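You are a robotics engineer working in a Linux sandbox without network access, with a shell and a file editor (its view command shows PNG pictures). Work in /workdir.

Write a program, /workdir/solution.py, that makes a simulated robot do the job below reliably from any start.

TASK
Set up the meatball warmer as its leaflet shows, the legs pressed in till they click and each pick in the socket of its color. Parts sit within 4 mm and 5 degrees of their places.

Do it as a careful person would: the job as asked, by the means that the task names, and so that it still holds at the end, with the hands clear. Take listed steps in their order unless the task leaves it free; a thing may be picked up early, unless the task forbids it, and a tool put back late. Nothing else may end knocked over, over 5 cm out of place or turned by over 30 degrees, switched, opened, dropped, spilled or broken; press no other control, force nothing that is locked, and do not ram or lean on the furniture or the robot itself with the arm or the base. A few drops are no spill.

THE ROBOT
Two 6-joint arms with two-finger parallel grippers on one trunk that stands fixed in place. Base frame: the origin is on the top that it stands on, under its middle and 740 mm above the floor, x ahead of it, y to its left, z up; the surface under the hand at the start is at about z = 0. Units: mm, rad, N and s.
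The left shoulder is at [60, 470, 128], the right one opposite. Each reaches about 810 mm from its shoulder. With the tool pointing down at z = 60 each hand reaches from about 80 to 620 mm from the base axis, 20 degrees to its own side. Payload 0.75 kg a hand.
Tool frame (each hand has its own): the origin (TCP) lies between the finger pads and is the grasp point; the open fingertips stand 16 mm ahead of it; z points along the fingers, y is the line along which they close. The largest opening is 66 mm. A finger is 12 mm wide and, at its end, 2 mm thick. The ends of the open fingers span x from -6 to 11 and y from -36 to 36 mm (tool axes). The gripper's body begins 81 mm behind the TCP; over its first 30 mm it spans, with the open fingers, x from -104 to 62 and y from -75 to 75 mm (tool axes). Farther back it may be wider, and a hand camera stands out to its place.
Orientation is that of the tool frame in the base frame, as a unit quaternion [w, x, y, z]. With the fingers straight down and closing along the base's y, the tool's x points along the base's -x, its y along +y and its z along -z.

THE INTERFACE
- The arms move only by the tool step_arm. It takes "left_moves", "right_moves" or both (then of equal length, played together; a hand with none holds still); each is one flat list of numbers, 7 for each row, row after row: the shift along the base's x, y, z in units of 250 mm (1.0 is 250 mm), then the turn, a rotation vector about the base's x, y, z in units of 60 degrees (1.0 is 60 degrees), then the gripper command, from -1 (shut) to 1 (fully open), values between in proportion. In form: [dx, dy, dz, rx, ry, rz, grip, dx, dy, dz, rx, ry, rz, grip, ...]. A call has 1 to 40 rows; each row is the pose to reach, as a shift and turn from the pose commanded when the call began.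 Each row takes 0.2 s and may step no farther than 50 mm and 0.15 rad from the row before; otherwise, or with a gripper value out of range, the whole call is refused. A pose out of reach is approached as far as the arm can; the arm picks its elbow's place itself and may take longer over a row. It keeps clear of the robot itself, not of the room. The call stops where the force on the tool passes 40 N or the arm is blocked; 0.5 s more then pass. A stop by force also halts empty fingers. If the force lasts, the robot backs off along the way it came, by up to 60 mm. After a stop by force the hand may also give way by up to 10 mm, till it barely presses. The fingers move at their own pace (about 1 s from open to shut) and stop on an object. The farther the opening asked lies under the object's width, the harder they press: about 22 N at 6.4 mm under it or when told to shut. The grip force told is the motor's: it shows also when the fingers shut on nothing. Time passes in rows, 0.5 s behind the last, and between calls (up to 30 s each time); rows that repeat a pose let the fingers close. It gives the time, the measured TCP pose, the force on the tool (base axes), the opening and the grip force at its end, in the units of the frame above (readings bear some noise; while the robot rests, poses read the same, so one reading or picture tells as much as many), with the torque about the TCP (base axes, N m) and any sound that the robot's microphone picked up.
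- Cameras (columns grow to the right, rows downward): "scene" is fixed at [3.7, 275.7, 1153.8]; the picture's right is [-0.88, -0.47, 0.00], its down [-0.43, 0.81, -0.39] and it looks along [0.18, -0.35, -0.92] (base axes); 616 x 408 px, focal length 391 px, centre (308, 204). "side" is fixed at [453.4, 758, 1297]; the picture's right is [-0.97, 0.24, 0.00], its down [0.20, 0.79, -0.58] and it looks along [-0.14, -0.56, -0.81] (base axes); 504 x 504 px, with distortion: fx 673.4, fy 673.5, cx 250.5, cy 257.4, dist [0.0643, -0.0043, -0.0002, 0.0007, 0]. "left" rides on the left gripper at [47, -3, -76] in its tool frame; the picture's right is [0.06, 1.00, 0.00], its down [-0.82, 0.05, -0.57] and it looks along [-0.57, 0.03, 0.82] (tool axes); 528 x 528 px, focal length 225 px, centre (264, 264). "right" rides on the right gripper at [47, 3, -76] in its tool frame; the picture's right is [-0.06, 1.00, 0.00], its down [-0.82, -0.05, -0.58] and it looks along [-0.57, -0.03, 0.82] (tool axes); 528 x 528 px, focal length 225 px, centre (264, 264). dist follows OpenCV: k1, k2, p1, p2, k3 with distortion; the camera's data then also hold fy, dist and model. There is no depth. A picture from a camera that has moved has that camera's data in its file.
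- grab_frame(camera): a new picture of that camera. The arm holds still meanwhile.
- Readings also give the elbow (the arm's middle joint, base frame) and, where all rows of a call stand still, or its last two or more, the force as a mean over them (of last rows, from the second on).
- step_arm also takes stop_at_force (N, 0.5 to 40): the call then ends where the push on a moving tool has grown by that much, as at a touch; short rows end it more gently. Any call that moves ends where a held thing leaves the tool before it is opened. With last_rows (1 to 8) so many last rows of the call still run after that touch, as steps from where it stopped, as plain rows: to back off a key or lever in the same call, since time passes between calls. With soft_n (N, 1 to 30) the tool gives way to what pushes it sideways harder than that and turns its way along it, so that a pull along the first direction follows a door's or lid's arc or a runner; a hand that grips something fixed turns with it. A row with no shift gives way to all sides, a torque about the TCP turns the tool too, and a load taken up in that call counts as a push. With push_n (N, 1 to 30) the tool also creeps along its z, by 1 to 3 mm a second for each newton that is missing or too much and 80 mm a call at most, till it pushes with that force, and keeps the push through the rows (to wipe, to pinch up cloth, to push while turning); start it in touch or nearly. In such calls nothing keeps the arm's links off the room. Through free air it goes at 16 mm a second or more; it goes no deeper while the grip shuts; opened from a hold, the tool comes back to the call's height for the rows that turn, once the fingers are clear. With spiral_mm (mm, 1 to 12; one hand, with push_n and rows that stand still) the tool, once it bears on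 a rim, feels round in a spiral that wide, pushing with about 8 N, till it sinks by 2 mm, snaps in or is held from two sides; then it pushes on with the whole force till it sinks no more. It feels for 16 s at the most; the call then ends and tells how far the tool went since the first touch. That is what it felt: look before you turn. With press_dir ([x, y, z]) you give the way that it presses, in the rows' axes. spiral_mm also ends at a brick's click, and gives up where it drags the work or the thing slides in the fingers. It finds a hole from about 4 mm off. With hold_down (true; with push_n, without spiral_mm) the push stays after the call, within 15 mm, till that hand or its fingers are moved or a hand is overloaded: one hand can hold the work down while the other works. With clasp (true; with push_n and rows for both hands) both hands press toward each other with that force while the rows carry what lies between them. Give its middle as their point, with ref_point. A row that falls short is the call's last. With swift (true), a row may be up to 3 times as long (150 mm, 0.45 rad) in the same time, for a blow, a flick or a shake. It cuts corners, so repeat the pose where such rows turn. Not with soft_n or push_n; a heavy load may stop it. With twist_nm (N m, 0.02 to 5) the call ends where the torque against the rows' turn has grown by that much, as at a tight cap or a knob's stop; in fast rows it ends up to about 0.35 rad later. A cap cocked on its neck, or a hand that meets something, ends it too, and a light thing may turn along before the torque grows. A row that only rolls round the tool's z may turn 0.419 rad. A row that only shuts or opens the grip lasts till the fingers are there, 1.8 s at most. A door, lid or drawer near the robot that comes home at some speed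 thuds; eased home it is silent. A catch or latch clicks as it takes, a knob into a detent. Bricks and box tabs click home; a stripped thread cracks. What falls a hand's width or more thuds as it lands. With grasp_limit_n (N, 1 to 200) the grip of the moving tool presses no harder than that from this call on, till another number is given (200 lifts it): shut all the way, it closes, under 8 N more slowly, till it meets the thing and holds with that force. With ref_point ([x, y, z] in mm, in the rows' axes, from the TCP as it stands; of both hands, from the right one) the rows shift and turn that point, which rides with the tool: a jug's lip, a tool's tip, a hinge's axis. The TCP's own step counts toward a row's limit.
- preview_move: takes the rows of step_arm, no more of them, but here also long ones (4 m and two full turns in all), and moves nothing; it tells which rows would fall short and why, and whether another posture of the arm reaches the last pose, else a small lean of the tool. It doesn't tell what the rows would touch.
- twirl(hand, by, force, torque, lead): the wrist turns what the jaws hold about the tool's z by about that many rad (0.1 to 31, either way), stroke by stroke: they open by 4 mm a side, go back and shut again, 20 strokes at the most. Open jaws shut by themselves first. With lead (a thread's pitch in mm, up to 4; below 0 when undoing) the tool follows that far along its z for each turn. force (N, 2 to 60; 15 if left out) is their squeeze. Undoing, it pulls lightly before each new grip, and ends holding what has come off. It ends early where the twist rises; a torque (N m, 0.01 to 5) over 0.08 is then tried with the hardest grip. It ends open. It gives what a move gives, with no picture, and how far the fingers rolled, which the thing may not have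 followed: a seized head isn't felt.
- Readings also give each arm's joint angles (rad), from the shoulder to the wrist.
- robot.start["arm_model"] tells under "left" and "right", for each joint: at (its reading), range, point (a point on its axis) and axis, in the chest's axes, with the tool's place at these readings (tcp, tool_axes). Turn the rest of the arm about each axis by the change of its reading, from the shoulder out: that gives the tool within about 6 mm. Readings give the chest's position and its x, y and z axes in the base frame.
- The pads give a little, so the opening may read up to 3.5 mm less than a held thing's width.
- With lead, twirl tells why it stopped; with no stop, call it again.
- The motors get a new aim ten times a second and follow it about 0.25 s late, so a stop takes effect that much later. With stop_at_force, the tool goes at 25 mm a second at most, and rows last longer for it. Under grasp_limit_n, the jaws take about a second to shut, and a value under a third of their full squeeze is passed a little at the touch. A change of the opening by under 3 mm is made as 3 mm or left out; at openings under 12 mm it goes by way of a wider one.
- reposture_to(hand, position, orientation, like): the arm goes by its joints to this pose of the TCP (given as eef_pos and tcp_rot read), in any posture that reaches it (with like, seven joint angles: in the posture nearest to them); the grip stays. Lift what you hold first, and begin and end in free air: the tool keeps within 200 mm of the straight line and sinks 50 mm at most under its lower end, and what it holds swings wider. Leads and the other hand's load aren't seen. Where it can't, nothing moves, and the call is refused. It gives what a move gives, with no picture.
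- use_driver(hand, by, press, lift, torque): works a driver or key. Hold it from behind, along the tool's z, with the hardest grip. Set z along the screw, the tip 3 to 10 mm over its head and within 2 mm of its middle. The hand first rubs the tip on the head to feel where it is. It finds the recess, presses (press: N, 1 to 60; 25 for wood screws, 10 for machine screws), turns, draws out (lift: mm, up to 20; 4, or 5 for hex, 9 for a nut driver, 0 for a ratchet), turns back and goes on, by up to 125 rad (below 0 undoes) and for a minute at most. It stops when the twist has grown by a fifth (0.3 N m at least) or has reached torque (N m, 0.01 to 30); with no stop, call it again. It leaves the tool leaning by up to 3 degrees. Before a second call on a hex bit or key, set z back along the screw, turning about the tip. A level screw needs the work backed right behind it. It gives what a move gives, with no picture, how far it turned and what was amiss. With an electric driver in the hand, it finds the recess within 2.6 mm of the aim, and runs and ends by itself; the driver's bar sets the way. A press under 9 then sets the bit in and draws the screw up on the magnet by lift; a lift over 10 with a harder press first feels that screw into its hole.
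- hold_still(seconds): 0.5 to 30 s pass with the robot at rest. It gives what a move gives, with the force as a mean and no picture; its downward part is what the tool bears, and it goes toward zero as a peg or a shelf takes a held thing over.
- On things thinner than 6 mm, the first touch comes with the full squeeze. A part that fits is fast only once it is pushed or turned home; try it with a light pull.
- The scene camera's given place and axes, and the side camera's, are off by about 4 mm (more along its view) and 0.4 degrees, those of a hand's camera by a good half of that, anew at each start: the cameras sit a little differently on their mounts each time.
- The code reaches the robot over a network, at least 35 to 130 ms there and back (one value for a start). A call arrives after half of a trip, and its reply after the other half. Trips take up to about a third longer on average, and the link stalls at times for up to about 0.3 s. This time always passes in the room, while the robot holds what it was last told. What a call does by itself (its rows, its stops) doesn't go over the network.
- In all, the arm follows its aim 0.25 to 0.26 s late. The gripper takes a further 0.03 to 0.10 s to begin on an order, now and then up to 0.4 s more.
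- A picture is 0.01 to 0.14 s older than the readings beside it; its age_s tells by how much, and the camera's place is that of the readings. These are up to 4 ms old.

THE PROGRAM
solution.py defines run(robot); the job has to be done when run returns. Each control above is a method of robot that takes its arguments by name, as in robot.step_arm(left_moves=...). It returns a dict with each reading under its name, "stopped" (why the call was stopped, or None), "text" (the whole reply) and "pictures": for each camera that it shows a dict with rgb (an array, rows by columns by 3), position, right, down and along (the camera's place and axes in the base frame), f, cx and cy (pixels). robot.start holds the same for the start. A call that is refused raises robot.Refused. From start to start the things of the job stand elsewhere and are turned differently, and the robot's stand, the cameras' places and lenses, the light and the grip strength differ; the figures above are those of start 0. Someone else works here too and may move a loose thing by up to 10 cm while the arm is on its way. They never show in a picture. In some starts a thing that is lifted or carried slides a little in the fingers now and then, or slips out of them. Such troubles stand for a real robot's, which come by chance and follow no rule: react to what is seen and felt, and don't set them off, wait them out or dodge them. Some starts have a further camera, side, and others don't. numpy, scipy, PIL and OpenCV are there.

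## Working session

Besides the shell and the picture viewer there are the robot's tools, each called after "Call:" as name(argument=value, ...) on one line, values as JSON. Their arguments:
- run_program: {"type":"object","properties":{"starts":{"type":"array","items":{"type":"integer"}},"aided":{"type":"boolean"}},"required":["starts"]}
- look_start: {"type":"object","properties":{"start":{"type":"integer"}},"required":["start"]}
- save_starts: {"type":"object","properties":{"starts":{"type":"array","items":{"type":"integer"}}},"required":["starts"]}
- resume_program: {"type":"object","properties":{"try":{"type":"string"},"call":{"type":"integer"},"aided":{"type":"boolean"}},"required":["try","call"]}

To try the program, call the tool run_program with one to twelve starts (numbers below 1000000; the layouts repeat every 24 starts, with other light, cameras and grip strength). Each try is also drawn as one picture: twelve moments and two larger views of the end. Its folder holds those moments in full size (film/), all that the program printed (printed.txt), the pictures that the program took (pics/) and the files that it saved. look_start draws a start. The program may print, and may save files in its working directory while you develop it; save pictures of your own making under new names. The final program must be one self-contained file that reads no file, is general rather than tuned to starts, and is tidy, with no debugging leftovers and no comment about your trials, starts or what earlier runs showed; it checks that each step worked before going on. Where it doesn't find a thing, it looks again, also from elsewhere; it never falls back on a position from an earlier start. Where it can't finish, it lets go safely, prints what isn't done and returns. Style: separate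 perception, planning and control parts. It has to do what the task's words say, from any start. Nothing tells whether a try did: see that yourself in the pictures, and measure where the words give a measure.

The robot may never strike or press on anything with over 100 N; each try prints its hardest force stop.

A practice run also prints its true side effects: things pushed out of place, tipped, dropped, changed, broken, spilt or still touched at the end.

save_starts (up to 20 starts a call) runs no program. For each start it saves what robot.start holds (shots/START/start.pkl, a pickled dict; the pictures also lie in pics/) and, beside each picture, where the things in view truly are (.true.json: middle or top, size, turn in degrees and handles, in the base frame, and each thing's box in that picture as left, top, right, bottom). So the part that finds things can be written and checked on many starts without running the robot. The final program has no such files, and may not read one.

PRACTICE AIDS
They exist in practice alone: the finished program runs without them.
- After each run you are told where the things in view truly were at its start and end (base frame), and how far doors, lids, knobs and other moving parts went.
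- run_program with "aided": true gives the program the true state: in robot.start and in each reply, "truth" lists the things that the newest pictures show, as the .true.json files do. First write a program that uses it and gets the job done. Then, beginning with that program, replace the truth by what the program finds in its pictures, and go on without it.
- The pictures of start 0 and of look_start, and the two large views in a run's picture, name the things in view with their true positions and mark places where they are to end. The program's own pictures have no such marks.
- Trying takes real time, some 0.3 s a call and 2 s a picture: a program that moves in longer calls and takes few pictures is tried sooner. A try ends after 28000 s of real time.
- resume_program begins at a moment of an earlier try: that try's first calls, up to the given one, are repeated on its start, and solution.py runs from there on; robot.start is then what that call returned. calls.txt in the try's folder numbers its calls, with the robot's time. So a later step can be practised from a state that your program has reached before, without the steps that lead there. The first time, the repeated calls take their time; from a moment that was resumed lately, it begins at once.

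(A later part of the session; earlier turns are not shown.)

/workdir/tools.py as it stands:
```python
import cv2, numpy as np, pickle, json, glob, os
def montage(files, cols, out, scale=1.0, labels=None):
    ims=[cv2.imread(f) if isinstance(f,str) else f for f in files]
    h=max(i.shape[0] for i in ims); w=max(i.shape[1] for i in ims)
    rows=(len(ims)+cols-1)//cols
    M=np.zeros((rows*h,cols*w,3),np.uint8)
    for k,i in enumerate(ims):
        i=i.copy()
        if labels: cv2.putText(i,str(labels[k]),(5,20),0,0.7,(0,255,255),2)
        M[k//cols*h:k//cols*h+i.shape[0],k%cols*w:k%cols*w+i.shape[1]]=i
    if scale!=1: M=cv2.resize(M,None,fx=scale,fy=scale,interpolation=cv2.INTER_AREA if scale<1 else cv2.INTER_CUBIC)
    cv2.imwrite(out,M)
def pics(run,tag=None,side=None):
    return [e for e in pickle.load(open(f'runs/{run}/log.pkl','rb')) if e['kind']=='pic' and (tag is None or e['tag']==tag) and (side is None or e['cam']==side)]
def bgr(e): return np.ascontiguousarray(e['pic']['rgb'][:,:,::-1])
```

```bash
cd /workdir && cat src/c_vision.py src/f_control.py
```

```text
# --------------------------------------------------------------------------------------------
# Perception: pictures and model fitting
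# --------------------------------------------------------------------------------------------

def camera_pose(picture):
    """Where a picture's camera is said to be."""
    u, _, v = np.linalg.svd(np.array([picture["right"], picture["down"], picture["along"]], float).T)
    return pose(picture["position"], u @ v)


class View:
    """A picture with the pose of its camera and the part of it that is free to use."""
    DIRECTIONS = 8

    def __init__(self, picture, camera=None):
        self.rgb = np.asarray(picture["rgb"])
        self.camera = camera_pose(picture) if camera is None else camera
        self.focal = np.array([picture["f"], picture.get("fy", picture["f"])])
        self.centre = np.array([picture["cx"], picture["cy"]]) - 0.5
        self.distortion = picture.get("dist")
        self.tone = cv2.GaussianBlur(np.sqrt(self.rgb.astype(np.float32) + 8), (0, 0), 0.7)
        self.free = np.zeros(self.rgb.shape[:2], np.uint8)
        self.free[3:-3, 3:-3] = 1
        self.grey = np.ones(3)
        self.blockers = []
        self.side = self.joints = self.tool = None     # of the arm that carries the camera
        self.correction = pose()                       # from where the arm was thought to be
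        self._edge_maps = None

    def correct(self, correction):
        self.camera, self.tool, self.correction = (correction @ frame for frame in
                                                   (self.camera, self.tool, self.correction))

    def project(self, points):
        local = (np.asarray(points, float) - self.camera[:3, 3]) @ self.camera[:3, :3]
        flat = local[..., :2] / np.maximum(local[..., 2:], 1e-3)
        if self.distortion is not None:
            square = (flat * flat).sum(-1, keepdims=True)
            flat = flat * (1 + self.distortion[0] * square + self.distortion[1] * square**2)
        return np.clip(flat * self.focal + self.centre, -5000, 5000)

    def index(self, pixels):
        height, width = self.free.shape
        whole = np.rint(pixels).astype(int)
        return np.clip(whole[..., 1], 0, height - 1), np.clip(whole[..., 0], 0, width - 1)

    def sees(self, points):
        """Which points lie in the free part of the picture, behind none of the known things."""
        seen = self.free[self.index(self.project(points))] > 0
        for shape, frame in self.blockers:
            back = inverse(frame)
            seen &= ~shape.hides(apply(back, points), apply(back, self.camera[:3, 3]), -0.8)
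        return seen

    def mask_fingers(self, opening):
        for side in (-1, 1):
            tip = [[10, -1, 17], [-3, -1, 17], [-29, 5, -53], [17, 19, -20], [-29, 30, -53], [23, 30, -40]]
            root = [[x, y, z] for x in (-28, 26) for y in (6, 45) for z in (-45, -70)]
            for corners in (tip, root):
                points = apply(self.tool, (np.array(corners) + [0, opening / 2, 0]) * [1, side, 1])
                cv2.fillConvexPoly(self.free, cv2.convexHull(self.project(points).astype(np.int32)), 0)

    def colours(self, points):
        """The colours at these points, as shares of those of the board's grey top."""
        return (np.maximum(self.tone[self.index(self.project(points))]**2 - 8, 0) + 3) / self.grey

    def edge_maps(self):
        """Per direction, how near each pixel is to an edge that runs across it."""
        if self._edge_maps is None:
            soft = cv2.GaussianBlur(self.tone, (0, 0), 0.8)
            across, down = cv2.Sobel(soft, -1, 1, 0) / 8, cv2.Sobel(soft, -1, 0, 1) / 8
            maps = []
            for angle in np.arange(self.DIRECTIONS) * np.pi / self.DIRECTIONS:
                slope = np.linalg.norm(across * float(np.cos(angle)) + down * float(np.sin(angle)), axis=2)
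                near = cv2.dilate(slope**2 / (slope**2 + 0.1), np.ones((2, 2)))
                maps.append(cv2.GaussianBlur(near, (0, 0), 1.3) * self.free)
            self._edge_maps = np.array(maps)
        return self._edge_maps

    def outline(self, shape, frame):
        """A shape's edge samples with their pixels and their normals in the picture."""
        samples = shape.edges(apply(inverse(frame), self.camera[:3, 3]))
        points = apply(frame, samples[:, :3])
        pixels = self.project(points)
        tangents = unit(self.project(points + 0.1 * samples[:, 3:6] @ frame[:3, :3].T) - pixels)
        return samples, pixels, np.c_[-tangents[:, 1], tangents[:, 0]]

    def match(self, shape, frame, reach):
        """For each sample in sight, the likeliest edge within reach pixels along its normal."""
        samples, pixels, normals = self.outline(shape, frame)
        seen = self.sees(apply(frame, samples[:, :3]))
        samples, pixels, normals = samples[seen], pixels[seen], normals[seen]
        if not seen.any():
            return Matches(self, samples[:, :3], pixels, normals, np.zeros(0), np.zeros(0), len(seen))
        steps = np.arange(-reach - 0.5, reach + 0.6, 0.5)
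        profile = 0
        for aside in (-1, 0, 1):
            start = pixels + aside * normals[:, ::-1] * [1, -1]
            grid = (start[:, None] + steps[None, :, None] * normals[:, None]).astype(np.float32)
            profile = profile + cv2.remap(self.tone, grid[..., 0], grid[..., 1], cv2.INTER_CUBIC,
                                          borderMode=cv2.BORDER_REPLICATE) / 3
        steps, slope = steps[1:-1], profile[:, 2:] - profile[:, :-2]
        strength = np.where(samples[:, 6:] * slope.sum(2) > 0, 0, np.linalg.norm(slope, axis=2))
        peak = np.zeros(strength.shape, bool)
        peak[:, 1:-1] = (strength[:, 1:-1] >= strength[:, :-2]) & (strength[:, 1:-1] > strength[:, 2:])
        merit = peak * strength / (strength + 1) * np.exp(-(steps / reach)**2)
        row, best = np.arange(len(merit)), np.clip(merit.argmax(1), 1, len(steps) - 2)
        before, at, after = (strength[row, best + k] for k in (-1, 0, 1))
        miss = steps[best] + 0.25 * np.clip((before - after) / (before - 2 * at + after - 1e-9), -1, 1)
        weight = peak[row, best] * at**2 / (at**2 + 0.2)
        return Matches(self, samples[:, :3], pixels + miss[:, None] * normals, normals, weight, miss, len(seen))


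@dataclass
class Matches:
    view: View
    points: np.ndarray
    pixels: np.ndarray
    normals: np.ndarray
    weights: np.ndarray
    misses: np.ndarray
    expected: int

    def linearise(self, frame):
        """Misses in pixels, and how they change with a twist of the frame."""
        points = apply(frame, self.points)
        pixels = self.view.project(points)
        slope = np.stack([((self.view.project(points + 0.05 * axis) - pixels) * self.normals).sum(1) / 0.05
                          for axis in frame[:3, :3].T], axis=1)
        return ((pixels - self.pixels) * self.normals).sum(1), np.c_[slope, np.cross(self.points, slope)]


@dataclass
class Fit:
    frame: np.ndarray
    score: float              # the share of the edges in sight that were found
    in_sight: float           # the share of the edges that were in sight
    information: np.ndarray


def spread(shift, turn):
    """A covariance of twists from standard deviations in mm and in degrees."""
    return np.diag(np.r_[np.broadcast_to(shift, 3), np.broadcast_to(turn, 3) * DEG]**2)


def about(pivot, twists):
    """Twists of a frame, from twists given in a pivot frame that rides on it."""
    shifts, turns = twists[:, :3] @ pivot[:3, :3].T, twists[:, 3:] @ pivot[:3, :3].T
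    return np.c_[shifts + np.cross(pivot[:3, 3], turns), turns]


def refine(views, shape, frame, prior, covariance, reaches=(5, 3, 2, 2)):
    """Moves a shape onto the edges near it, held back by a prior pose."""
    stiffness = np.linalg.inv(covariance)
    information = np.zeros((6, 6))
    for reach in reaches:
        matches = [view.match(shape, frame, reach) for view in views]
        for _ in range(3):
            miss, slope = (np.concatenate(parts) for parts in zip(*(m.linearise(frame) for m in matches)))
            weight = np.concatenate([m.weights for m in matches]) / (1 + (4 * miss / reach)**2) * 4 / reach
            information = slope.T @ (weight[:, None] * slope)
            pull = slope.T @ (weight * miss) + stiffness @ to_twist(inverse(prior) @ frame)
            frame = frame @ from_twist(-np.linalg.solve(information + stiffness, pull))
    matches = [view.match(shape, frame, 2) for view in views]
    seen = sum(len(m.weights) for m in matches)
    found = sum((m.weights * np.exp(-m.misses**2)).sum() for m in matches)
    return Fit(frame, found / (seen + 4), seen / sum(m.expected for m in matches), information)


def rough_scores(views, shape, frame, twists):
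    """How well a shape lies on edges at many poses near one frame."""
    turns = Rotation.from_rotvec(twists[:, 3:]).as_matrix()
    total, count = np.zeros(len(twists)), np.zeros(len(twists))
    expected = 0
    for view in views:
        samples, _, normals = view.outline(shape, frame)
        keep = np.linspace(0, len(samples) - 1, min(len(samples), 160)).astype(int)
        direction = np.rint(heading(normals[keep].T) / np.pi * view.DIRECTIONS).astype(int) % view.DIRECTIONS
        points = samples[keep, :3] @ turns.transpose(0, 2, 1) + twists[:, None, :3]
        index = view.index(view.project(apply(frame, points)))
        total += view.edge_maps()[(direction, *index)].sum(1)
        count += view.free[index].sum(1)
        expected += len(keep)
    return total / (count + 0.15 * expected)


def track(views, shape, prior, covariance, tries=1500, starts=4, pivot=pose()):
    """The best fit of a shape within the given uncertainty round a pose."""
    random = np.random.default_rng(0)
    root = about(pivot, np.linalg.cholesky(covariance).T)
    covariance = root.T @ root
    twists = random.normal(size=(tries, 6)) @ root
    for scale in (0.35, 0.15, 0):
        best = twists[np.argsort(-rough_scores(views, shape, prior, twists))[:16]]
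        twists = np.repeat(best, 30, axis=0) + scale * random.normal(size=(480, 6)) @ root
    frames = [prior] + [prior @ from_twist(twist) for twist in best[::16 // starts]]
    fits = [refine(views, shape, frame, prior, covariance) for frame in frames]
    stiffness = np.linalg.inv(covariance)

    def merit(fit):
        away = to_twist(inverse(prior) @ fit.frame)
        return fit.score - 0.002 * away @ stiffness @ away
    return max(fits, key=merit)


# --------------------------------------------------------------------------------------------
# Perception: calibration of the arms against the board
# --------------------------------------------------------------------------------------------

class Calibration:
    """The board's pose and the errors of both arms, from all hand pictures of the board.

    The unknowns are the board's x, y and yaw and, for each arm, six joint offsets, a shift of the
    hand and a turn of the camera on it.
    """
    ARM_SPREAD = np.r_[np.array([1.2, 0.4, 0.4, 3, 3, 3]) * DEG, 0.7, 0.7, 0.7, np.full(3, 0.15 * DEG)]
    SPREAD = np.r_[10, 10, 1.5 * DEG, ARM_SPREAD, ARM_SPREAD]
    SLICES = {"left": slice(3, 15), "right": slice(15, 27)}
    NOISE = spread(0.25, 0.07)

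    def __init__(self, mounts):
        self.said_mounts, self.mounts = dict(mounts), dict(mounts)
        self.prior, self.values = np.zeros(len(self.SPREAD)), np.zeros(len(self.SPREAD))
        self.covariance = np.diag(self.SPREAD**2)
        self.sightings = []

    def expect_board(self, board):
        self.prior[:3] = self.values[:3] = *board[:2, 3], heading(board[:, 0])

    def fit_mount(self, side, pictures, readings):
        """Finds where the camera sits on the hand from the open fingers in its pictures."""
        said = from_twist(np.mean([to_twist(inverse(tool) @ camera_pose(picture))
                                   for picture, tool in zip(pictures, readings)], axis=0))
        fingers = track([View(picture, said) for picture in pictures], finger_shape(MAX_OPENING), pose(),
                        spread(3, 0.02), starts=2)
        self.said_mounts[side], self.mounts[side] = said, inverse(fingers.frame) @ said

    def view(self, side, picture, opening):
        """A hand camera's picture at its true pose."""
        joints = solve_joints(side, camera_pose(picture) @ inverse(self.said_mounts[side]))
        view = View(picture, self.camera(side, joints))
        view.side, view.joints, view.tool = side, joints, self.tool(side, joints)
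        view.mask_fingers(opening)
        return view

    def learn(self, view):
        """Looks for the board in a hand camera's view and, if it is there, learns from it."""
        fit = track([view], BOARD, self.board(), self._board_uncertainty(view.side, view.joints), tries=4000)
        if fit.score > 0.5:
            self._add(view.side, view.joints, inverse(view.camera) @ fit.frame, fit.information)
        return fit.score > 0.5

    def board(self, values=None):
        x, y, yaw = (self.values if values is None else values)[:3]
        return pose([x, y, 0], rot_z(yaw))

    def tool(self, side, joints, values=None):
        """The true pose of the tool at these joint readings."""
        errors = (self.values if values is None else values)[self.SLICES[side]]
        return forward(side, joints + errors[:6]) @ pose(errors[6:9])

    def joints(self, side, tool):
        """The joint readings at which the tool truly has this pose."""
        errors = self.values[self.SLICES[side]]
        return solve_joints(side, tool @ pose(-errors[6:9])) - errors[:6]

    def camera(self, side, joints, values=None):
        errors = (self.values if values is None else values)[self.SLICES[side]]
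        return self.tool(side, joints, values) @ self.mounts[side] @ pose(axes=rotation(errors[9:]))

    def _board_uncertainty(self, side, joints):
        """The covariance of where the board appears to a hand camera."""
        def appears(values):
            return inverse(self.camera(side, joints, values)) @ self.board(values)
        back = inverse(appears(self.values))
        slope = np.array([to_twist(back @ appears(self.values + step)) / step.sum()
                          for step in np.diag(self.SPREAD * 1e-3)]).T
        return slope @ self.covariance @ slope.T + 4 * self.NOISE

    def _add(self, side, joints, seen, information):
        """Takes in the board's pose as seen in a camera's frame."""
        error = np.linalg.inv(information + 1e-6 * np.eye(6)) + self.NOISE
        self.sightings.append((side, joints, inverse(seen), np.linalg.cholesky(np.linalg.inv(error)).T))
        result = least_squares(self._misses, self.values, x_scale=self.SPREAD, loss="soft_l1", f_scale=2.5,
                               max_nfev=8)
        self.values, self.covariance = result.x, np.linalg.inv(result.jac.T @ result.jac)

    def _misses(self, values):
        board = self.board(values)
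        misses = [weight @ to_twist(back @ inverse(self.camera(side, joints, values)) @ board)
                  for side, joints, back, weight in self.sightings]
        return np.concatenate([(values - self.prior) / self.SPREAD, *misses])


# --------------------------------------------------------------------------------------------
# Control
# --------------------------------------------------------------------------------------------

def reading_pose(reading, side):
    w, x, y, z = reading[f"{side}_tcp_rot"]
    return pose(reading[f"{side}_eef_pos"], Rotation.from_quat([x, y, z, w]).as_matrix())


class Arm:
    """Moves one tool to true poses, in spite of the friction and the sag of its joints.

    Friction makes each joint trail its aim by a fixed slack, so the aim is put ahead by that much
    whenever a joint has to move. What remains is taken up by reckoning the aim anew from the readings.
    """
    SAG = np.array([0, 0.45, 0.45, 0, 0, 0]) * DEG
    LEAST_MOVE = 0.04 * DEG
    FAST, CARRYING, SLOW = (34, 0.12), (24, 0.09), (5, 0.03)

    def __init__(self, robot, side, calibration):
        self.robot, self.side, self.calibration = robot, side, calibration
        self.reading = robot.start
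        self.aim = self.joints + self.SAG
        self.opening = self.width

    @property
    def joints(self):
        return solve_joints(self.side, reading_pose(self.reading, self.side))

    @property
    def tool(self):
        return self.calibration.tool(self.side, self.joints)

    @property
    def width(self):
        return self.reading[f"{self.side}_width"]

    def slack(self, joints):
        reach = np.linalg.norm((forward(self.side, joints)[:3, 3] - SHOULDERS[self.side])[:2])
        return np.array([0.12, np.clip(0.0014 * reach, 0.3, 0.75), 0.36, 0.13, 0.15, 0.14]) * DEG

    def follow(self, strokes, pace, rest=0, touching=False, **options):
        """Runs along strokes; touching says that the tool may be held back at their end."""
        tools = [tool for stroke in strokes for tool in waypoints(stroke, *pace)]
        aims, moved, lead = self._aims(tools)
        self._play(aims + aims[-1:] * rest, **options)
        if not touching:
            joints, slack = self.joints, self.slack(self.joints)
            reckoned = np.where(moved, joints + lead, np.clip(self.aim, joints - slack, joints + slack))
            self.aim = self.aim + (1 if len(aims) > 5 else 0.7) * (reckoned - self.aim)

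    def go(self, tool, **options):
        self.follow([straight(self.tool, tool)], self.SLOW, **options)

    def home_in(self, target, way, point, tolerance):
        """Comes down a line to a pose in shrinking steps, till a point of the tool is near enough to the line."""
        height = (self.tool[:3, 3] - target[:3, 3]) @ way
        if height > 12:
            self.go(shifted(target, way * 8))
        for height in (4, 2.4, 1.4, 0.6, 0, -0.4):
            self.go(shifted(target, way * height))
            miss = apply(self.tool, point) - apply(target, point)
            if height < 3 and np.linalg.norm(np.cross(miss, way)) < tolerance:
                return

    def relax(self):
        """Ends any push of the tool on what it touches."""
        self._play([self.joints])

    def grip(self, opening, **options):
        self.opening = opening
        self._play([self.aim], **options)

    def preview(self, strokes):
        """What the robot says about following these strokes."""
        tools = [tool for stroke in strokes for tool in waypoints(stroke, 80, 0.4)] or [self.tool]
        try:
            return self.robot.preview_move(**self._rows([self.calibration.joints(self.side, tool)
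                                                         for tool in tools[-40:]]))["text"]
        except self.robot.Refused:
            return ""

    def picture(self):
        return self.robot.grab_frame(camera=self.side)["pictures"][self.side]

    def _aims(self, tools):
        anchor = self.joints
        lead, moved, aims = self.aim - anchor, np.zeros(6, bool), [self.aim]
        for tool in tools:
            goal = self.calibration.joints(self.side, tool)
            moves = np.abs(goal - anchor) > self.LEAST_MOVE
            lead = np.where(moves, np.sign(goal - anchor) * self.slack(goal), lead)
            anchor, moved = np.where(moves, goal, anchor), moved | moves
            steps = steps_between(self._commanded(aims[-1]), self._commanded(anchor + lead), 46, 0.14)
            aims += list(np.linspace(aims[-1], anchor + lead, int(steps) + 2)[1:])
        return aims[1:] or aims, moved, lead

    def _commanded(self, aim):
        return forward(self.side, aim - self.SAG)

    def _rows(self, aims):
        start, rows = self._commanded(self.aim), []
        for tool in map(self._commanded, aims):
            rows += [*(tool[:3, 3] - start[:3, 3]) / 250,
                     *rotation_vector(tool[:3, :3] @ start[:3, :3].T) / (60 * DEG),
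                     np.clip(2 * self.opening / MAX_OPENING - 1, -1, 1)]
        return {f"{self.side}_moves": [float(value) for value in rows]}

    def _play(self, aims, **options):
        for batch in np.array_split(aims, (len(aims) + 39) // 40):
            self.reading = self.robot.step_arm(**self._rows(batch), **options)
            self.aim = batch[-1]
            if self.reading["stopped"] or "out of reach" in self.reading["text"]:
                self.aim = self.joints + self.SAG
                raise Trouble(f"the {self.side} arm was stopped ({self.reading['stopped'] or 'out of reach'})")
```

```bash
cd /workdir && cat src/d_scene.py; cat fake.py fakeall.sh hooks.py wrap.py ed.py
```

```text
# --------------------------------------------------------------------------------------------
# Perception: what is where
# --------------------------------------------------------------------------------------------

@dataclass(eq=False)
class Colour:
    """Ranges of hue (degrees), saturation and brightness (the board's top has 1)."""
    name: str
    hue: tuple = (-40, 320)
    saturation: tuple = (0, 1)
    brightness: tuple = (0.4, 9)

    def fits(self, colours):
        hsv = cv2.cvtColor(colours.reshape(1, -1, 3).astype(np.float32), cv2.COLOR_RGB2HSV)[0]
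        hsv[:, 0] = (hsv[:, 0] + 40) % 360 - 40
        low, high = np.array([self.hue, self.saturation, self.brightness]).T
        return ((hsv >= low) & (hsv <= high)).all(1).reshape(colours.shape[:-1])

    def share(self, views, points):
        """For sets of points, the share of their sightings that have this colour."""
        hits, seen = 0, 0.25 * points.shape[-2]
        for view in views:
            free = view.free[view.index(view.project(points))] > 0
            hits, seen = hits + (self.fits(view.colours(points)) & free).sum(-1), seen + free.sum(-1)
        return hits / seen


RED = Colour("red", (-12, 11), (0.33, 1))
PALETTE = [RED, Colour("orange", (13, 28), (0.5, 1), (1.2, 9)), Colour("yellow", (37, 60), (0.42, 1)),
           Colour("green", (95, 145), (0.2, 1)), Colour("blue", (205, 245), (0.25, 1)),
           Colour("white", saturation=(0, 0.18), brightness=(1.85, 9))]
BROWN = Colour("brown", (12, 28), (0.56, 1), (0.3, 9))
WAX = Colour("cream", (15, 70), (0.04, 0.25), (1.4, 9))
ENAMEL = Colour("cream", (25, 60), (0.1, 0.38), (0.7, 9))
DARK = Colour("dark", saturation=(0, 0.3), brightness=(0.25, 1.1))

UPRIGHT = pose()


def lying(height):
    return pose([0, 0, height], rot_y(90 * DEG))


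def axis_points(bottom, top):
    return np.c_[np.zeros((9, 2)), np.roll(np.linspace(bottom, top, 9), -4)]


@dataclass(eq=False)
class Kind:
    name: str
    shape: Shape
    symmetry: int          # how many turns about its axis leave it the same; 0 if it is round
    patch: np.ndarray      # points that show its colour
    halo: np.ndarray       # points round them that don't
    rests: tuple           # how it can lie on level ground, the likeliest way first

    def alike(self, frame):
        """The poses that can't be told from this one."""
        return [turned(frame, angle) for angle in np.arange(0, 360, 360 / (self.symmetry or 24)) * DEG]


CUPS = Kind("candle cup", CUP, 0, disc_points(12, (5, 15), 6), disc_points(12, (33,)), (UPRIGHT,))
TEA_LIGHTS = Kind("tea light", TEA_LIGHT, 0, disc_points(20.6, (6, 14), 6), disc_points(20.6, (28,)), (UPRIGHT,))
LEGS = Kind("leg", LEG, 0, axis_points(16, 52), disc_points(34, (15,)), (UPRIGHT,))
RINGS = Kind("pot ring", RING, 3, disc_points(9, (51,), 16), disc_points(9, (30, 72)), (UPRIGHT,))
POTS = Kind("pot", POT, 2, disc_points(68, (25, 49)), disc_points(68, (66,)), (UPRIGHT,))
LIDS = Kind("lid", LID, 0, disc_points(12, (40, 53)), disc_points(9, (68,)), (UPRIGHT,))
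PICKS = Kind("pick", PICK, 4, axis_points(80, 120), np.r_[disc_points(100, (14,), 6), [[0, 0, 66], [0, 0, 133]]],
             (lying(5.75),))


@dataclass(eq=False)
class Part:
    kind: Kind
    colour: Colour
    frame: np.ndarray = None     # None while its place is not known
    placed: bool = False

    def __str__(self):
        return f"{self.colour.name} {self.kind.name}" if self.kind is PICKS else self.kind.name

    @property
    def centre(self):
        return apply(self.frame, self.kind.shape.centre)


TABLE = Shape(boxes=[((-300, -900, -50), (900, 900, 0))])
BOARD_SOLID = Shape(tubes=[(*seat, 24.4, 26.5, BOARD_TOP, 24.3) for seat in CUP_SEATS],
                    boxes=[((*-BOARD_HALF, 0), (*BOARD_HALF, BOARD_TOP))])
SOCKETS = Shape(tubes=BOARD.tubes)
TRAY_SOLID = Shape(boxes=[((*-TRAY_HALF, 0), (*TRAY_HALF, TRAY_TOP)),
                          ((TRAY_HALF[0] - 6, -TRAY_HALF[1], 0), (*TRAY_HALF, 24))])
# The leaflet and the walls, in the board's frame.
RIGHT_WALL = -624.0
LEAFLET = Shape(boxes=[((200, -215, 0), (350, 215, 480))])
ROBOT_BODY = Shape(tubes=[(0, 0, 0, 60, 0, 900)] + [(x, y, 0, radius, 0, top) for x, y, _ in SHOULDERS.values()
                                                    for radius, top in ((92, 45), (65, 170))])
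WALLS = Shape(boxes=[((-900, -900, 0), (900, RIGHT_WALL, 900)), ((380, -900, 0), (900, 900, 900))])
UNSURVEYED = Shape(boxes=[((0, -700, 0), (700, 700, 95))])


def grid(*ranges):
    return np.stack(np.meshgrid(*(np.arange(*limits, dtype=float) for limits in ranges)), -1).reshape(-1, len(ranges))


def fit_flat(views, shape, outline, centre, places):
    """The best fit of a level thing, tried at places (x, y, degrees) round a frame."""
    twists = np.c_[places[:, :2], np.zeros((len(places), 3)), places[:, 2] * DEG]
    best = twists[np.argsort(-rough_scores(views, outline, centre, twists))[:12]]
    fits = [refine(views, shape, frame, frame, spread([8, 8, 0.1], [0.01, 0.01, 3]), (3, 2, 2))
            for frame in (centre @ from_twist(twist) for twist in best)]
    return max(fits, key=lambda fit: fit.score)


def find_board(view):
    """The board's rough pose, from a picture of the whole table."""
    return fit_flat([view], BOARD, Shape(BOARD.lines[:4]), pose([330, 0, 0]),
                    grid((-120, 120, 6), (-220, 220, 6), (-12, 13, 3)))


def find_tray(views, board, outward):
    """The tray on one side of the board."""
    return fit_flat(views, TRAY, TRAY, board @ pose([0, 300 * outward, 0]),
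                    grid((-60, 61, 4), (-60, 61, 4), (-8, 9, 1.5)))


def board_grey(views, board):
    """The colour that the board's bare top has in one camera's views."""
    points = apply(board, [[x, y, BOARD_TOP] for x in (-45, -25, 40, 70) for y in (-85, -70, 70, 85)])
    return np.median(np.vstack([(view.colours(points) * view.grey)[view.sees(points)] for view in views]), axis=0)


def socket_colours(views, board):
    """Which colour of the palette each pick socket has."""
    tops = [apply(board, disc_points(PICK_SOCKET_TOP, (6.5,)) + [*seat, 0]) for seat in PICK_SEATS]
    shares = np.array([colour.share(views, np.array(tops)) for colour in PALETTE])
    return {PALETTE[row]: PICK_SEATS[column] for row, column in zip(*linear_sum_assignment(-shares))}


class Scene:
    """What is known of the table."""
    PLACES = grid((40, 600, 4), (-640, 640, 4))
    LEAST_MERIT = 0.3

    def __init__(self, calibration):
        self.calibration = calibration
        self.trays = []
        self.parts = ([Part(POTS, ENAMEL), Part(LIDS, RED), Part(RINGS, DARK)]
                      + [Part(kind, colour) for kind, colour in [(CUPS, BROWN), (TEA_LIGHTS, WAX)] * 2]
                      + [Part(LEGS, DARK) for _ in LEG_SEATS] + [Part(PICKS, colour) for colour in PALETTE])

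    @property
    def board(self):
        return self.calibration.board()

    def others(self, without=None):
        return [(part.kind.shape, part.frame) for part in self.parts
                if part is not without and part.frame is not None]

    def obstacles(self, without=None):
        return ([(shape, self.board) for shape in (BOARD_SOLID, SOCKETS, LEAFLET, WALLS)]
                + [(shape, pose()) for shape in (TABLE, ROBOT_BODY)]
                + ([(TRAY_SOLID, tray) for tray in self.trays] or [(UNSURVEYED, pose())]) + self.others(without))

    def ground(self, places):
        """The height of the table, a tray or the board at these places."""
        heights = np.zeros(len(places))
        for frame, half, top in [(self.board, BOARD_HALF, BOARD_TOP)] + [(t, TRAY_HALF, TRAY_TOP) for t in self.trays]:
            heights[(np.abs((places - frame[:2, 3]) @ frame[:2, :2]) < half).all(1)] = top
        return heights

    def register(self, view, held=()):
        """Corrects the pose of a view from over the board by what it shows of the board."""
        view.blockers = self.others() + list(held)
        fit = track([view], BOARD, self.board, spread(0.7, 0.2), tries=400, starts=2,
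                    pivot=inverse(self.board) @ view.tool)
        if fit.score > 0.4:
            view.correct(self.board @ inverse(fit.frame))

    def measure(self, part, views, frame, doubt, pivot=None):
        """Fits a part near a pose; gives the fitted pose and the share of its edges that showed."""
        self._block(views, part)
        shape = part.kind.shape
        fit = track(views, shape, frame, doubt, tries=800, starts=2,
                    pivot=pose(shape.centre) if pivot is None else pivot)
        return fit.frame, fit.score

    def identify(self, part, views, frame):
        """Like measure, for a part whose pose is known only roughly."""
        shape = part.kind.shape
        doubt, pivot = spread(3.5, 5 if shape.radius > 50 else 7), pose(shape.centre)
        leans = [np.r_[0, 0, 0, *lean, 0] for lean in spread_round(doubt[3, 3]**0.5 * 2.5, 8)]
        seeds = [frame @ from_twist(twist) for twist in about(pivot, np.array(leans))]
        self._block(views, part)
        seeds = [frame] + self._likeliest(shape, views, seeds, np.ones(8))[:2]
        frame, merit = max((self.measure(part, views, seed, doubt) for seed in seeds), key=lambda fit: fit[1])
        if part.kind.symmetry and tilt_of(frame) < 1:
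            half = np.pi / part.kind.symmetry
            frame = max((turned(frame, angle) for angle in np.arange(-half, half, 3 * DEG)),
                        key=lambda option: rough_scores(views, shape, option, np.zeros((1, 6)))[0])
            frame, merit = self.measure(part, views, frame, spread(2, 2))
        return frame, merit

    def search(self, part, views, places=PLACES):
        """Looks for a part at these places; gives its likeliest pose and the merit of that."""
        self._block(views, part)
        found = [(None, 0.0)]
        for rest in part.kind.rests:
            for frame in self._suspects(part, views, places, rest):
                frame, merit = self.identify(part, views, frame)
                if self._vacant(part, frame):
                    support = min(1, len(self.showing(part, views, frame)) / 2)
                    found.append((frame, merit * support * np.sqrt(self.colour_share(part, views, frame))))
        return max(found, key=lambda option: option[1])

    def colour_share(self, part, views, frame):
        return part.colour.share(views, apply(frame, part.kind.patch))

    def showing(self, part, views, frame):
        """The views that have a good part of it in sight, from nearby."""
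        self._block(views, part)
        points = apply(frame, part.kind.patch)
        return [view for view in views if view.sees(points).mean() > 0.5
                and np.linalg.norm(points[0] - view.camera[:3, 3]) < 480]

    def _block(self, views, part):
        for view in views:
            view.blockers = self.others(part) + [(SOCKETS, self.board)]

    def _vacant(self, part, frame):
        """Whether the part could be there, without reaching into anything."""
        points = apply(frame, np.r_[part.kind.patch, part.kind.shape.skin])
        centre = apply(frame, part.kind.shape.centre)
        return all((shape.distance(apply(inverse(other), points)) < -depth).mean() < 0.08
                   and np.linalg.norm(apply(other, shape.centre) - centre) > 5
                   for things, depth in ((self.others(part), 1.5), (self.obstacles(part), 6))
                   for shape, other in things)

    def _suspects(self, part, views, places, rest, count=3):
        """The poses at which the part's colour and edges show best."""
        kind = part.kind
        patch, halo = apply(rest, kind.patch), apply(rest, kind.halo)
        marks = np.c_[places, self.ground(places) + patch[0, 2]]
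        marks = marks[part.colour.share(views, marks[:, None]) > 0.3]
        for shape, frame in self.obstacles(part):
            marks = marks[shape.distance(apply(inverse(frame), marks)) > 0]
        options, headings = [], np.arange(0, 360, 360 if abs(rest[2, 2]) > 0.9 else 15) * DEG
        for angle in headings if len(marks) else []:
            inside, outside = (marks[:, None] + (points - patch[0]) @ rot_z(angle).T for points in (patch, halo))
            contrast = part.colour.share(views, inside) - 0.6 * part.colour.share(views, outside)
            for _ in range(4 + 36 // len(headings)):
                best = contrast.argmax()
                options.append((contrast[best], pose(marks[best], rot_z(angle)) @ shifted(rest, -patch[0])))
                contrast[np.linalg.norm(marks - marks[best], axis=1) < 16] = -1
        options.sort(key=lambda option: -option[0])
        options = list(islice((option for option in options if option[0] > 0.15 and self._vacant(part, option[1])
                               and self.showing(part, views, option[1])), 30))
        return self._likeliest(kind.shape, views, *zip(*[option[::-1] for option in options]))[:count] if options else []

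    @staticmethod
    def _likeliest(shape, views, frames, weights):
        """The frames, in the order of how well the shape lies on edges near them."""
        twists = about(pose(shape.centre), np.random.default_rng(0).normal(size=(200, 6)) @ spread(3, 5)**0.5)
        scores = [weight * rough_scores(views, shape, frame, twists).max() for frame, weight in zip(frames, weights)]
        return [frames[index] for index in np.argsort(scores)[::-1]]
"""kinematics-only stand-in robot with truth-based perception: checks that the planning code runs"""
import pickle,json,glob,sys,time,numpy as np
exec(open('/workdir/solution.py').read())
class Fake:
    class Refused(Exception): pass
    def __init__(s,k=0):
        s.start=pickle.load(open(f'/workdir/shots/{k}/start.pkl','rb')); s.T={a:reading_pose(s.start,a) for a in SIDES}; s.w={a:66 for a in SIDES}; s.t=0
        s.m={a:inverse(s.T[a])@camera_pose(s.start['pictures'][a]) for a in SIDES}; s.pics=0
        T=json.load(open(glob.glob(f'/workdir/shots/{k}/pics/*scene.true.json')[0])); s.truth=T if isinstance(T,list) else T['things']
    def reading(s):
        r=dict(stopped=None,text='clock click',clock=s.t)
        for a in SIDES:
            x,y,z,w=Rotation.from_matrix(s.T[a][:3,:3]).as_quat(); r.update({a+'_eef_pos':s.T[a][:3,3],a+'_tcp_rot':[w,x,y,z],a+'_width':s.w[a],a+'_force':[0,0,0]})
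        return r
    def preview_move(s,**k): return dict(text='every row is in reach')
    def hold_still(s,**k): return s.reading()
    def step_arm(s,**k):
        for a in SIDES:
            if a+'_moves' in k:
                R=np.reshape(k[a+'_moves'],(-1,7)); assert len(R)<=40; T0=p=s.T[a]
                for r in R:
                    T=pose(T0[:3,3]+r[:3]*250,rotation(r[3:6]*60*DEG)@T0[:3,:3]); assert steps_between(p,T,50,.15)<1; p=T
                s.T[a]=T; s.w[a]=33*(r[6]+1) or NOW.get('w',0); s.t+=.2*len(R)+.5
        return s.reading()
    def grab_frame(s,camera):
        p=dict(s.start['pictures'][camera]); s.pics+=1
        if camera in SIDES: C=s.T[camera]@s.m[camera]; p.update(position=C[:3,3],right=C[:3,0],down=C[:3,1],along=C[:3,2])
        return dict(pictures={camera:p})
NOW={}
H={'pick':62.3,'leg':35.3,'lid':21.2,'pot':34.6,'ring':4.5,'cup':6.8,'light':10.3}
def setup(k):
    F=Fake(k); left=list(F.truth)
    Calibration.learn=lambda s,v:1; Calibration.fit_mount=lambda *a:0; Scene.register=lambda *a:0
    Arm.SAG=np.zeros(6); Arm.slack=lambda s,j:np.zeros(6); Arm.LEAST_MOVE=0
    Scene.measure=lambda s,p,V,f,*a:(f,.8); Scene.identify=lambda s,p,V,f:(f,.8)
    g=globals(); g['board_grey']=lambda *a:np.ones(3); g['socket_colours']=lambda *a:dict(zip([PALETTE[i] for i in (5,1,4,3,2,0)],PICK_SEATS))
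    g['find_tray']=lambda V,b,o:Fit(b@pose([14,300*o,0]),1,1,None)
    def search(s,p,V,*a):
        if not left or p.frame is not None: return p.frame,.8
        n=str(p).split()[-1]; t=next(t for t in left if t['name'].split()[-1]==n and (n!='pick' or p.colour.name in t['name'])); left.remove(t); c=np.array(t['centre'])
        R=rot_x(90*DEG) if n=='pick' else rot_z((t['yaw']-30*(n=='ring'))*DEG)
        if t['tilt'] and n!='pick':
            d=c[:2]-(s.board@pose([14,300*np.sign(c[1]),0]))[:2,3]; e=np.abs(d)-TRAY_HALF; o=np.zeros(3); o[e.argmax()]=np.sign(d[e.argmax()]); R=rotation(np.cross(UP,o)*t['tilt']*DEG)@R
        NOW.setdefault('cover',[]).append(len(s.showing(p,V,pose(c,R)@pose([0,0,-H[n]]))))
        return pose(c,R)@pose([0,0,-H[n]]),.8
    Scene.search=search; Scene._likeliest=None
    def grips(s,g): return True
    Job.grips=grips
    return F
if __name__=='__main__':
    tk=Job.take
    def take(s,p,m,v): NOW['w']=m[0].grasp.width; return tk(s,p,m,v)
    Job.take=take
    for k in map(int,sys.argv[1:]):
        _TRACE.clear(); NOW.clear(); t=time.time(); F=setup(k); _NOW['echo']=0
        import os,io,contextlib; os.chdir('/tmp'); _NOW['n']=0
        with contextlib.redirect_stdout(io.StringIO()): run(F)
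        P=[l.split() for l in _TRACE if ' plan ' in l and 'TROUBLE' not in l]
        print(k,'sim',round(F.t),'cpu',round(time.time()-t),'cover',min(NOW.get('cover',[0])),'plans',len(P),'max cost',max([float(p[4]) for p in P]+[0]),'options',sum('option' in l for l in _TRACE),[' '.join(p[4:11]) for p in P[13::2]][:2],flush=True)
        for l in [l for l in _TRACE if any(w in l for w in ('TROUBLE','Traceback'))][:2]: print(l[:1500])
        if len(sys.argv)==2: print('\n'.join(l for l in _TRACE if ' plan ' in l))
cd /workdir; export OMP_NUM_THREADS=1 OPENBLAS_NUM_THREADS=1
(timeout 1500 python3 fake.py ${1:-0 1 2 3 4 5 6 7 8 9 10 11} > tmp/a.txt 2>&1 & timeout 1500 python3 fake.py ${2:-12 13 14 15 16 17 18 19 20 21 22 23} > tmp/b.txt 2>&1; wait); cat tmp/a.txt tmp/b.txt | cut -c1-200 | head -60
def _bf(job,f): 
    t=_tw(inverse(job.scene.board)@f); return t
def _tilt(f): return f[:2,2]/DEG
_hook(Arm,'home_in',lambda r,n,s,t,way,p,tol: trace('    home_in',n,apply(s.tool,p)-apply(t,p),_tw(inverse(t)@s.tool)[3:]))
_hook(Job,'calibrate',lambda r,n,s: trace('calibrated',s.arm.side,s.calibration.values[:2],s.calibration.values[s.calibration.SLICES[s.arm.side]][:6]/DEG))
_hook(Job,'travel',lambda r,n,s,e,*x,**k: r and trace('    travel option',r))
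_hook(Job,'find',lambda r,n,s,P,*a: trace('found',' '.join('%s%s'%(str(p).split()[-1],None if p.frame is None else p.centre.round()) for p in P)))
_hook(Scene,'register',lambda r,n,s,v,*a: trace('      register',v.tool[:3,3]-(inverse(v.correction)@v.tool)[:3,3],_tw(v.correction)[3:]))
def _meas(r,n,s,p,V,f,*a):
    if _NOW.get('quiet'): return
    d=_tw(inverse(f)@r[0]); trace('      measure',p,len(V),'merit',float(r[1]),'moved',apply(r[0],p.kind.shape.centre)-apply(f,p.kind.shape.centre),d[3:])
_hook(Scene,'measure',_meas)
_s=Scene.search
def _search(s,p,*a):
    _NOW['quiet']=1; r=_s(s,p,*a); _NOW['quiet']=0; trace('  search',p,float(r[1])); return r
Scene.search=_search
_hook(Job,'locate',lambda r,n,s,p: trace('LOCATED',p,s.arm.side,apply(inverse(s.scene.board),p.frame[:3,3]),'tilt',_tilt(p.frame),'yaw',float(heading((inverse(s.scene.board)@p.frame)[:,0])/DEG)))
_hook(Planner,'plan',lambda r,n,s,p,seat: trace('  plan',r[0],float(r[1][0].cost),'grasp',GRASPS[p.kind].index(r[1][0].grasp),'to',r[2].frame[:3,3],r[2].frame[:3,2],'q',s.calibration.joints(r[0],r[1][0].start@r[1][0].grasp.tool)))
_hook(Job,'take',lambda r,n,s,p,*a: trace('  TAKEN',p,'width',float(s.arm.width),'in hand',_tw(s.load.frame@s.load.grasp.tool)))
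_hook(Job,'grips',lambda r,n,s,g: trace('    grips',r,float(s.arm.width)))
_hook(Job,'measure_load',lambda r,n,s: trace('    load',_tw(inverse(PADS)@s.load.frame@s.load.grasp.tool@PADS),'width',float(s.arm.width),'q',s.arm.joints))
_hook(Job,'lower',lambda r,n,s,t,seat: trace('    lower',r,n,apply(s.arm.tool,s.load.frame[:3,3])-apply(t,s.load.frame[:3,3]),'F',np.array(s.arm.reading[s.arm.side+'_force'])))
_hook(Job,'press',lambda r,n,s,t: trace('    press',n,s.arm.tool[:3,3]-t[:3,3],'F',np.array(s.arm.reading[s.arm.side+'_force'])))
_hook(Job,'put',lambda r,n,s,seat: trace('  PUT'))
_hook(Job,'assemble',lambda r,n,s,p,seat: trace('DONE',p,float(seat.error(p.kind,p.frame))))

_DUMP=[]
_m=Scene.measure
def _measure(s,p,V,f,d,pivot=None):
    r=_m(s,p,V,f,d,pivot)
    if not _NOW.get('quiet'): _dump(s,p,V,f,d,pivot,r)
    return r
def _dump(s,p,V,f,d,pivot,r):
    _DUMP.append(dict(n=_NOW['n'],part=str(p),index=s.parts.index(p),prior=f,doubt=d,pivot=pivot,frame=r[0],merit=r[1],board=s.board,frames=[q.frame for q in s.parts],trays=s.trays,views=[dict(n=v.n,camera=v.camera,tool=v.tool,opening=v.opening,grey=v.grey,side=v.side,correction=v.correction) for v in V]))
Scene.measure=_measure
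_v=Calibration.view
def _view(s,side,picture,opening):
    v=_v(s,side,picture,opening); v.n=_NOW['n']; v.opening=opening; return v
Calibration.view=_view

_a=Job.assemble
def _assemble(s,p,seat):
    try: _a(s,p,seat)
    except Trouble as e:
        print('FAILED',e); p.placed=True
        if p.frame is None or p.kind in (LEGS,RINGS,POTS): raise
Job.assemble=_assemble
Job.ATTEMPTS=4
_i=Scene.identify
def _identify(s,p,V,f):
    q=_NOW.get('quiet'); _NOW['quiet']=1; r=_i(s,p,V,f); _NOW['quiet']=q
    if not q: _meas(r,0,s,p,V,f); _dump(s,p,V,f,None,None,r)
    return r
Scene.identify=_identify


# ---- development wrapper ----
import pickle as _pk, time as _time, traceback as _tb
_TRACE=[]
_NOW={'clock':0,'n':0,'truth':None}
np.set_printoptions(suppress=True,linewidth=200,precision=1)
def trace(*a):
    _TRACE.append('%4d %6.1f '%(_NOW['n'],_NOW['clock'])+' '.join(('%.2f'%x if isinstance(x,float) else str(x)) for x in a))
    if _NOW.get('echo'): print(_TRACE[-1])
def _tw(f): return to_twist(f)/np.r_[1,1,1,DEG,DEG,DEG]
def _pack(r):
    r=dict(r)
    if r.get('pictures'): r['pictures']={k:dict(p,rgb=cv2.imencode('.png',np.asarray(p['rgb']))[1]) for k,p in r['pictures'].items()}
    return r
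class _Rec:
    def __init__(s,robot): s._r=robot; s.start=robot.start; s.Refused=robot.Refused; s.log=[('start',{},_pack(robot.start))]; _NOW['truth']=robot.start.get('truth')
    def __getattr__(s,name):
        def call(**kw):
            _NOW['n']+=1
            try: r=getattr(s._r,name)(**kw)
            except s.Refused as e: s.log.append((name,kw,{'refused':str(e)})); trace('REFUSED',name,str(e)[:200]); raise
            s.log.append((name,kw,_pack(r))); _NOW['clock']=r.get('clock',_NOW['clock'])
            if name=='grab_frame' and r.get('truth'): _NOW['truth']=r['truth']
            if name!='grab_frame':
                extra=[l for l in r['text'].split('\n') if not l.startswith(('clock','left_','right_','chest','left joints','right joints','every row'))]
                if extra: trace(name,'|'.join(extra)[:260 if name!='preview_move' else 110])
            return r
        return call
def _hook(owner,name,after):
    if not hasattr(owner,name): return
    f=getattr(owner,name)
    def g(*a,**k):
        n=_NOW['n']
        try: r=f(*a,**k)
        except Trouble as e: trace('TROUBLE in',name,e); raise
        after(r,_NOW['n']-n,*a,**k); return r
    setattr(owner,name,g)
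exec(_HOOKS)
_run=run
def run(robot):
    rec=_Rec(robot); t=_time.time()
    try: _run(rec)
    except Exception: trace(_tb.format_exc()); print(_tb.format_exc()[-700:])
    finally:
        if not _NOW.get('echo'):
            trace('end; real',_time.time()-t,'cpu',_time.process_time())
            open('trace.txt','w').write('\n'.join(_TRACE)+'\n'); _pk.dump(rec.log,open('log.pkl','wb')); _pk.dump(_DUMP,open('dump.pkl','wb'))
def sub(f,*pairs):
    f='/workdir/'+f; s=open(f).read()
    for a,b in pairs:
        assert a in s,(f,a); s=s.replace(a,b)
    open(f,'w').write(s)
def span(f,a,b,new):
    f='/workdir/'+f; s=open(f).read(); i=s.index(a); j=s.index(b,i) if b else len(s); open(f,'w').write(s[:i]+new+s[j:])
```

```bash
cd /workdir && cat tmp/dbg2.py; cat build.py; cat dev.py | head -60
```

```text
import sys; sys.path.insert(0,'/workdir')
exec(open('/workdir/fake.py').read().split("if __name__")[0])
tk=Job.take
def take(s,p,m,v): NOW['w']=m[0].grasp.width; return tk(s,p,m,v)
Job.take=take
P=Planner.plan
def plan(s,part,seat):
    if part.kind is PICKS and seat.frame[1,3]>0:
        out=[]
        for f in s.free_rests(part):
            c=apply(f,[0,0,62])
            if abs(c[1])>260 or clearance([f],np.c_[PICK.skin,np.zeros(len(PICK.skin))],s.scene.others(part))[0]<20: continue
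            r=[min([(g.cost+h[0][0],k) for k,g in enumerate(GRASPS[PICKS]) if (h:=s.handholds(side,part,f,g))],default=None) for side in SIDES]
            if all(r): out.append((r[0][0]+r[1][0],c[:2],round(heading(-f[:,2])/DEG),r[0][1],r[1][1],*[s.calibration.joints(side,s.handholds(side,part,f,GRASPS[PICKS][k])[0][1]@GRASPS[PICKS][k].tool) for side,(_,k) in zip(SIDES,r)]))
        for o in sorted(out,key=lambda o:o[0])[:30]: print('%.2f'%o[0],*o[1:])
        print(len(out)); sys.exit()
    return P(s,part,seat)
Planner.plan=plan
import os; os.chdir('/tmp'); run(setup(int(sys.argv[1])))
import glob,sys
s=''.join(open(f).read() for f in sorted(glob.glob('/workdir/src/[a-z]_*.py')))
if '--dev' in sys.argv: s+='\n_HOOKS='+repr(open('/workdir/hooks.py').read())+open('/workdir/wrap.py').read()
open('/workdir/solution.py','w').write(s); compile(s,'solution.py','exec'); print(len(s.split('\n')),'lines')
import glob, pickle, json, sys
exec(''.join(open(f).read() for f in sorted(glob.glob('/workdir/src/[a-e]_*.py'))))
from tools import montage, pics, bgr
np.set_printoptions(suppress=True,linewidth=200,precision=2)
def reading_pose(r,side):
    w,x,y,z=r[side+'_tcp_rot']; return pose(r[side+'_eef_pos'],Rotation.from_quat([x,y,z,w]).as_matrix())
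def draw(v,items,scale=2,crop=None,gamma=1):
    im=cv2.resize((255*(v.rgb[:,:,::-1]/255.)**gamma).astype(np.uint8),None,fx=scale,fy=scale,interpolation=cv2.INTER_CUBIC); allp=[]
    for k,(sh,fr) in enumerate(items):
        S,px,n=v.outline(sh,fr); ok=v.sees(apply(fr,S[:,:3])); allp.append(px)
        for u,o in zip((px+.5)*scale-.5,ok):
            if o: cv2.circle(im,(int(round(u[0])),int(round(u[1]))),1,[(0,255,0),(255,0,255),(255,255,0)][k%3],-1)
    if crop:
        c=np.clip((allp[0].min(0)+allp[0].max(0))/2*scale,crop//2,np.array(im.shape[1::-1])-crop//2).astype(int); im=im[c[1]-crop//2:c[1]+crop//2,c[0]-crop//2:c[0]+crop//2]
    return im
def calibrate_old(run,guess):
    P=pics(run); given={}; mounts={}
    for side in ('left','right'):
        E=[e for e in P if e['cam']==side]
        given[side]=from_twist(np.mean([to_twist(inverse(reading_pose(e['r'],side))@camera_pose(e['pic'])) for e in E],0))
        V=[View(e['pic'],given[side]) for e in E if e['tag']=='board'][:3]
        f=track(V,finger_shape(66),np.eye(4),spread(3,0.02)); mounts[side]=inverse(f.frame)@given[side]
    cal=Calibration(guess,mounts)
    def view(e):
        side=e['cam']; q=solve_joints(side,camera_pose(e['pic'])@inverse(given[side])); v=View(e['pic'],cal.camera(side,q)); v.mask_fingers(cal.tool(side,q),e['r'][side+'_width']); v.q=q; return v
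    B=[e for e in P if e['tag']=='board']; n=len(B)//2
    for e in B[:8]+B[n:n+8]:
        v=view(e); f=track([v],BOARD,cal.board(),cal.board_uncertainty(e['cam'],v.q),4000)
        if f.score>.5: cal.add(e['cam'],v.q,inverse(v.camera)@f.frame,f.information)
        else: print('miss',f.score)
    return cal,view,P
def load(run): return pickle.load(open(f'/workdir/runs/{run}/log.pkl','rb'))
def unpack(r):
    r=dict(r)
    if r.get('pictures'): r['pictures']={k:dict(p,rgb=cv2.imdecode(p['rgb'],1)) for k,p in r['pictures'].items()}
    return r
def cmds(L,side):
    T=reading_pose(L[0][2],side); out=[]
    for n,(name,kw,r) in enumerate(L):
        if name=='step_arm' and side+'_moves' in kw and 'refused' not in r:
            R=np.reshape(kw[side+'_moves'],(-1,7)); x=R[-1]; T=pose(T[:3,3]+x[:3]*250,rotation(x[3:6]*60*DEG)@T[:3,:3])
            qj=np.array(r[side+'_joint angles'])[[0,1,3,4,5,6]]*(np.array([-1,1,1,-1,1,-1]) if side=='left' else 1)
            out.append((n,len(R),solve_joints(side,T),solve_joints(side,reading_pose(r,side)),qj))
    return out
def c8(k):
    D=pickle.load(open(f'/workdir/tmp/c8_{k}.pkl','rb')); cal=Calibration({}); cal.__dict__.update(D['cal'])
    V={s:[cal.view(s,p[0],65.9) for p in D['P'][s]] for s in ('left','right')}
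    for s in V:
        for v,p in zip(V[s],D['P'][s]): v.truth=p[2]
    return cal,V,D

_L={}
def dump(run): return pickle.load(open(f'/workdir/runs/{run}/dump.pkl','rb'))
def restore(run,d):
    if run not in _L: _L.clear(); _L[run]=load(run)
    class C:
        def board(s): return d['board']
    sc=Scene(C()); sc.trays=d['trays']
    for p,f in zip(sc.parts,d['frames']): p.frame=f
    V=[]
```

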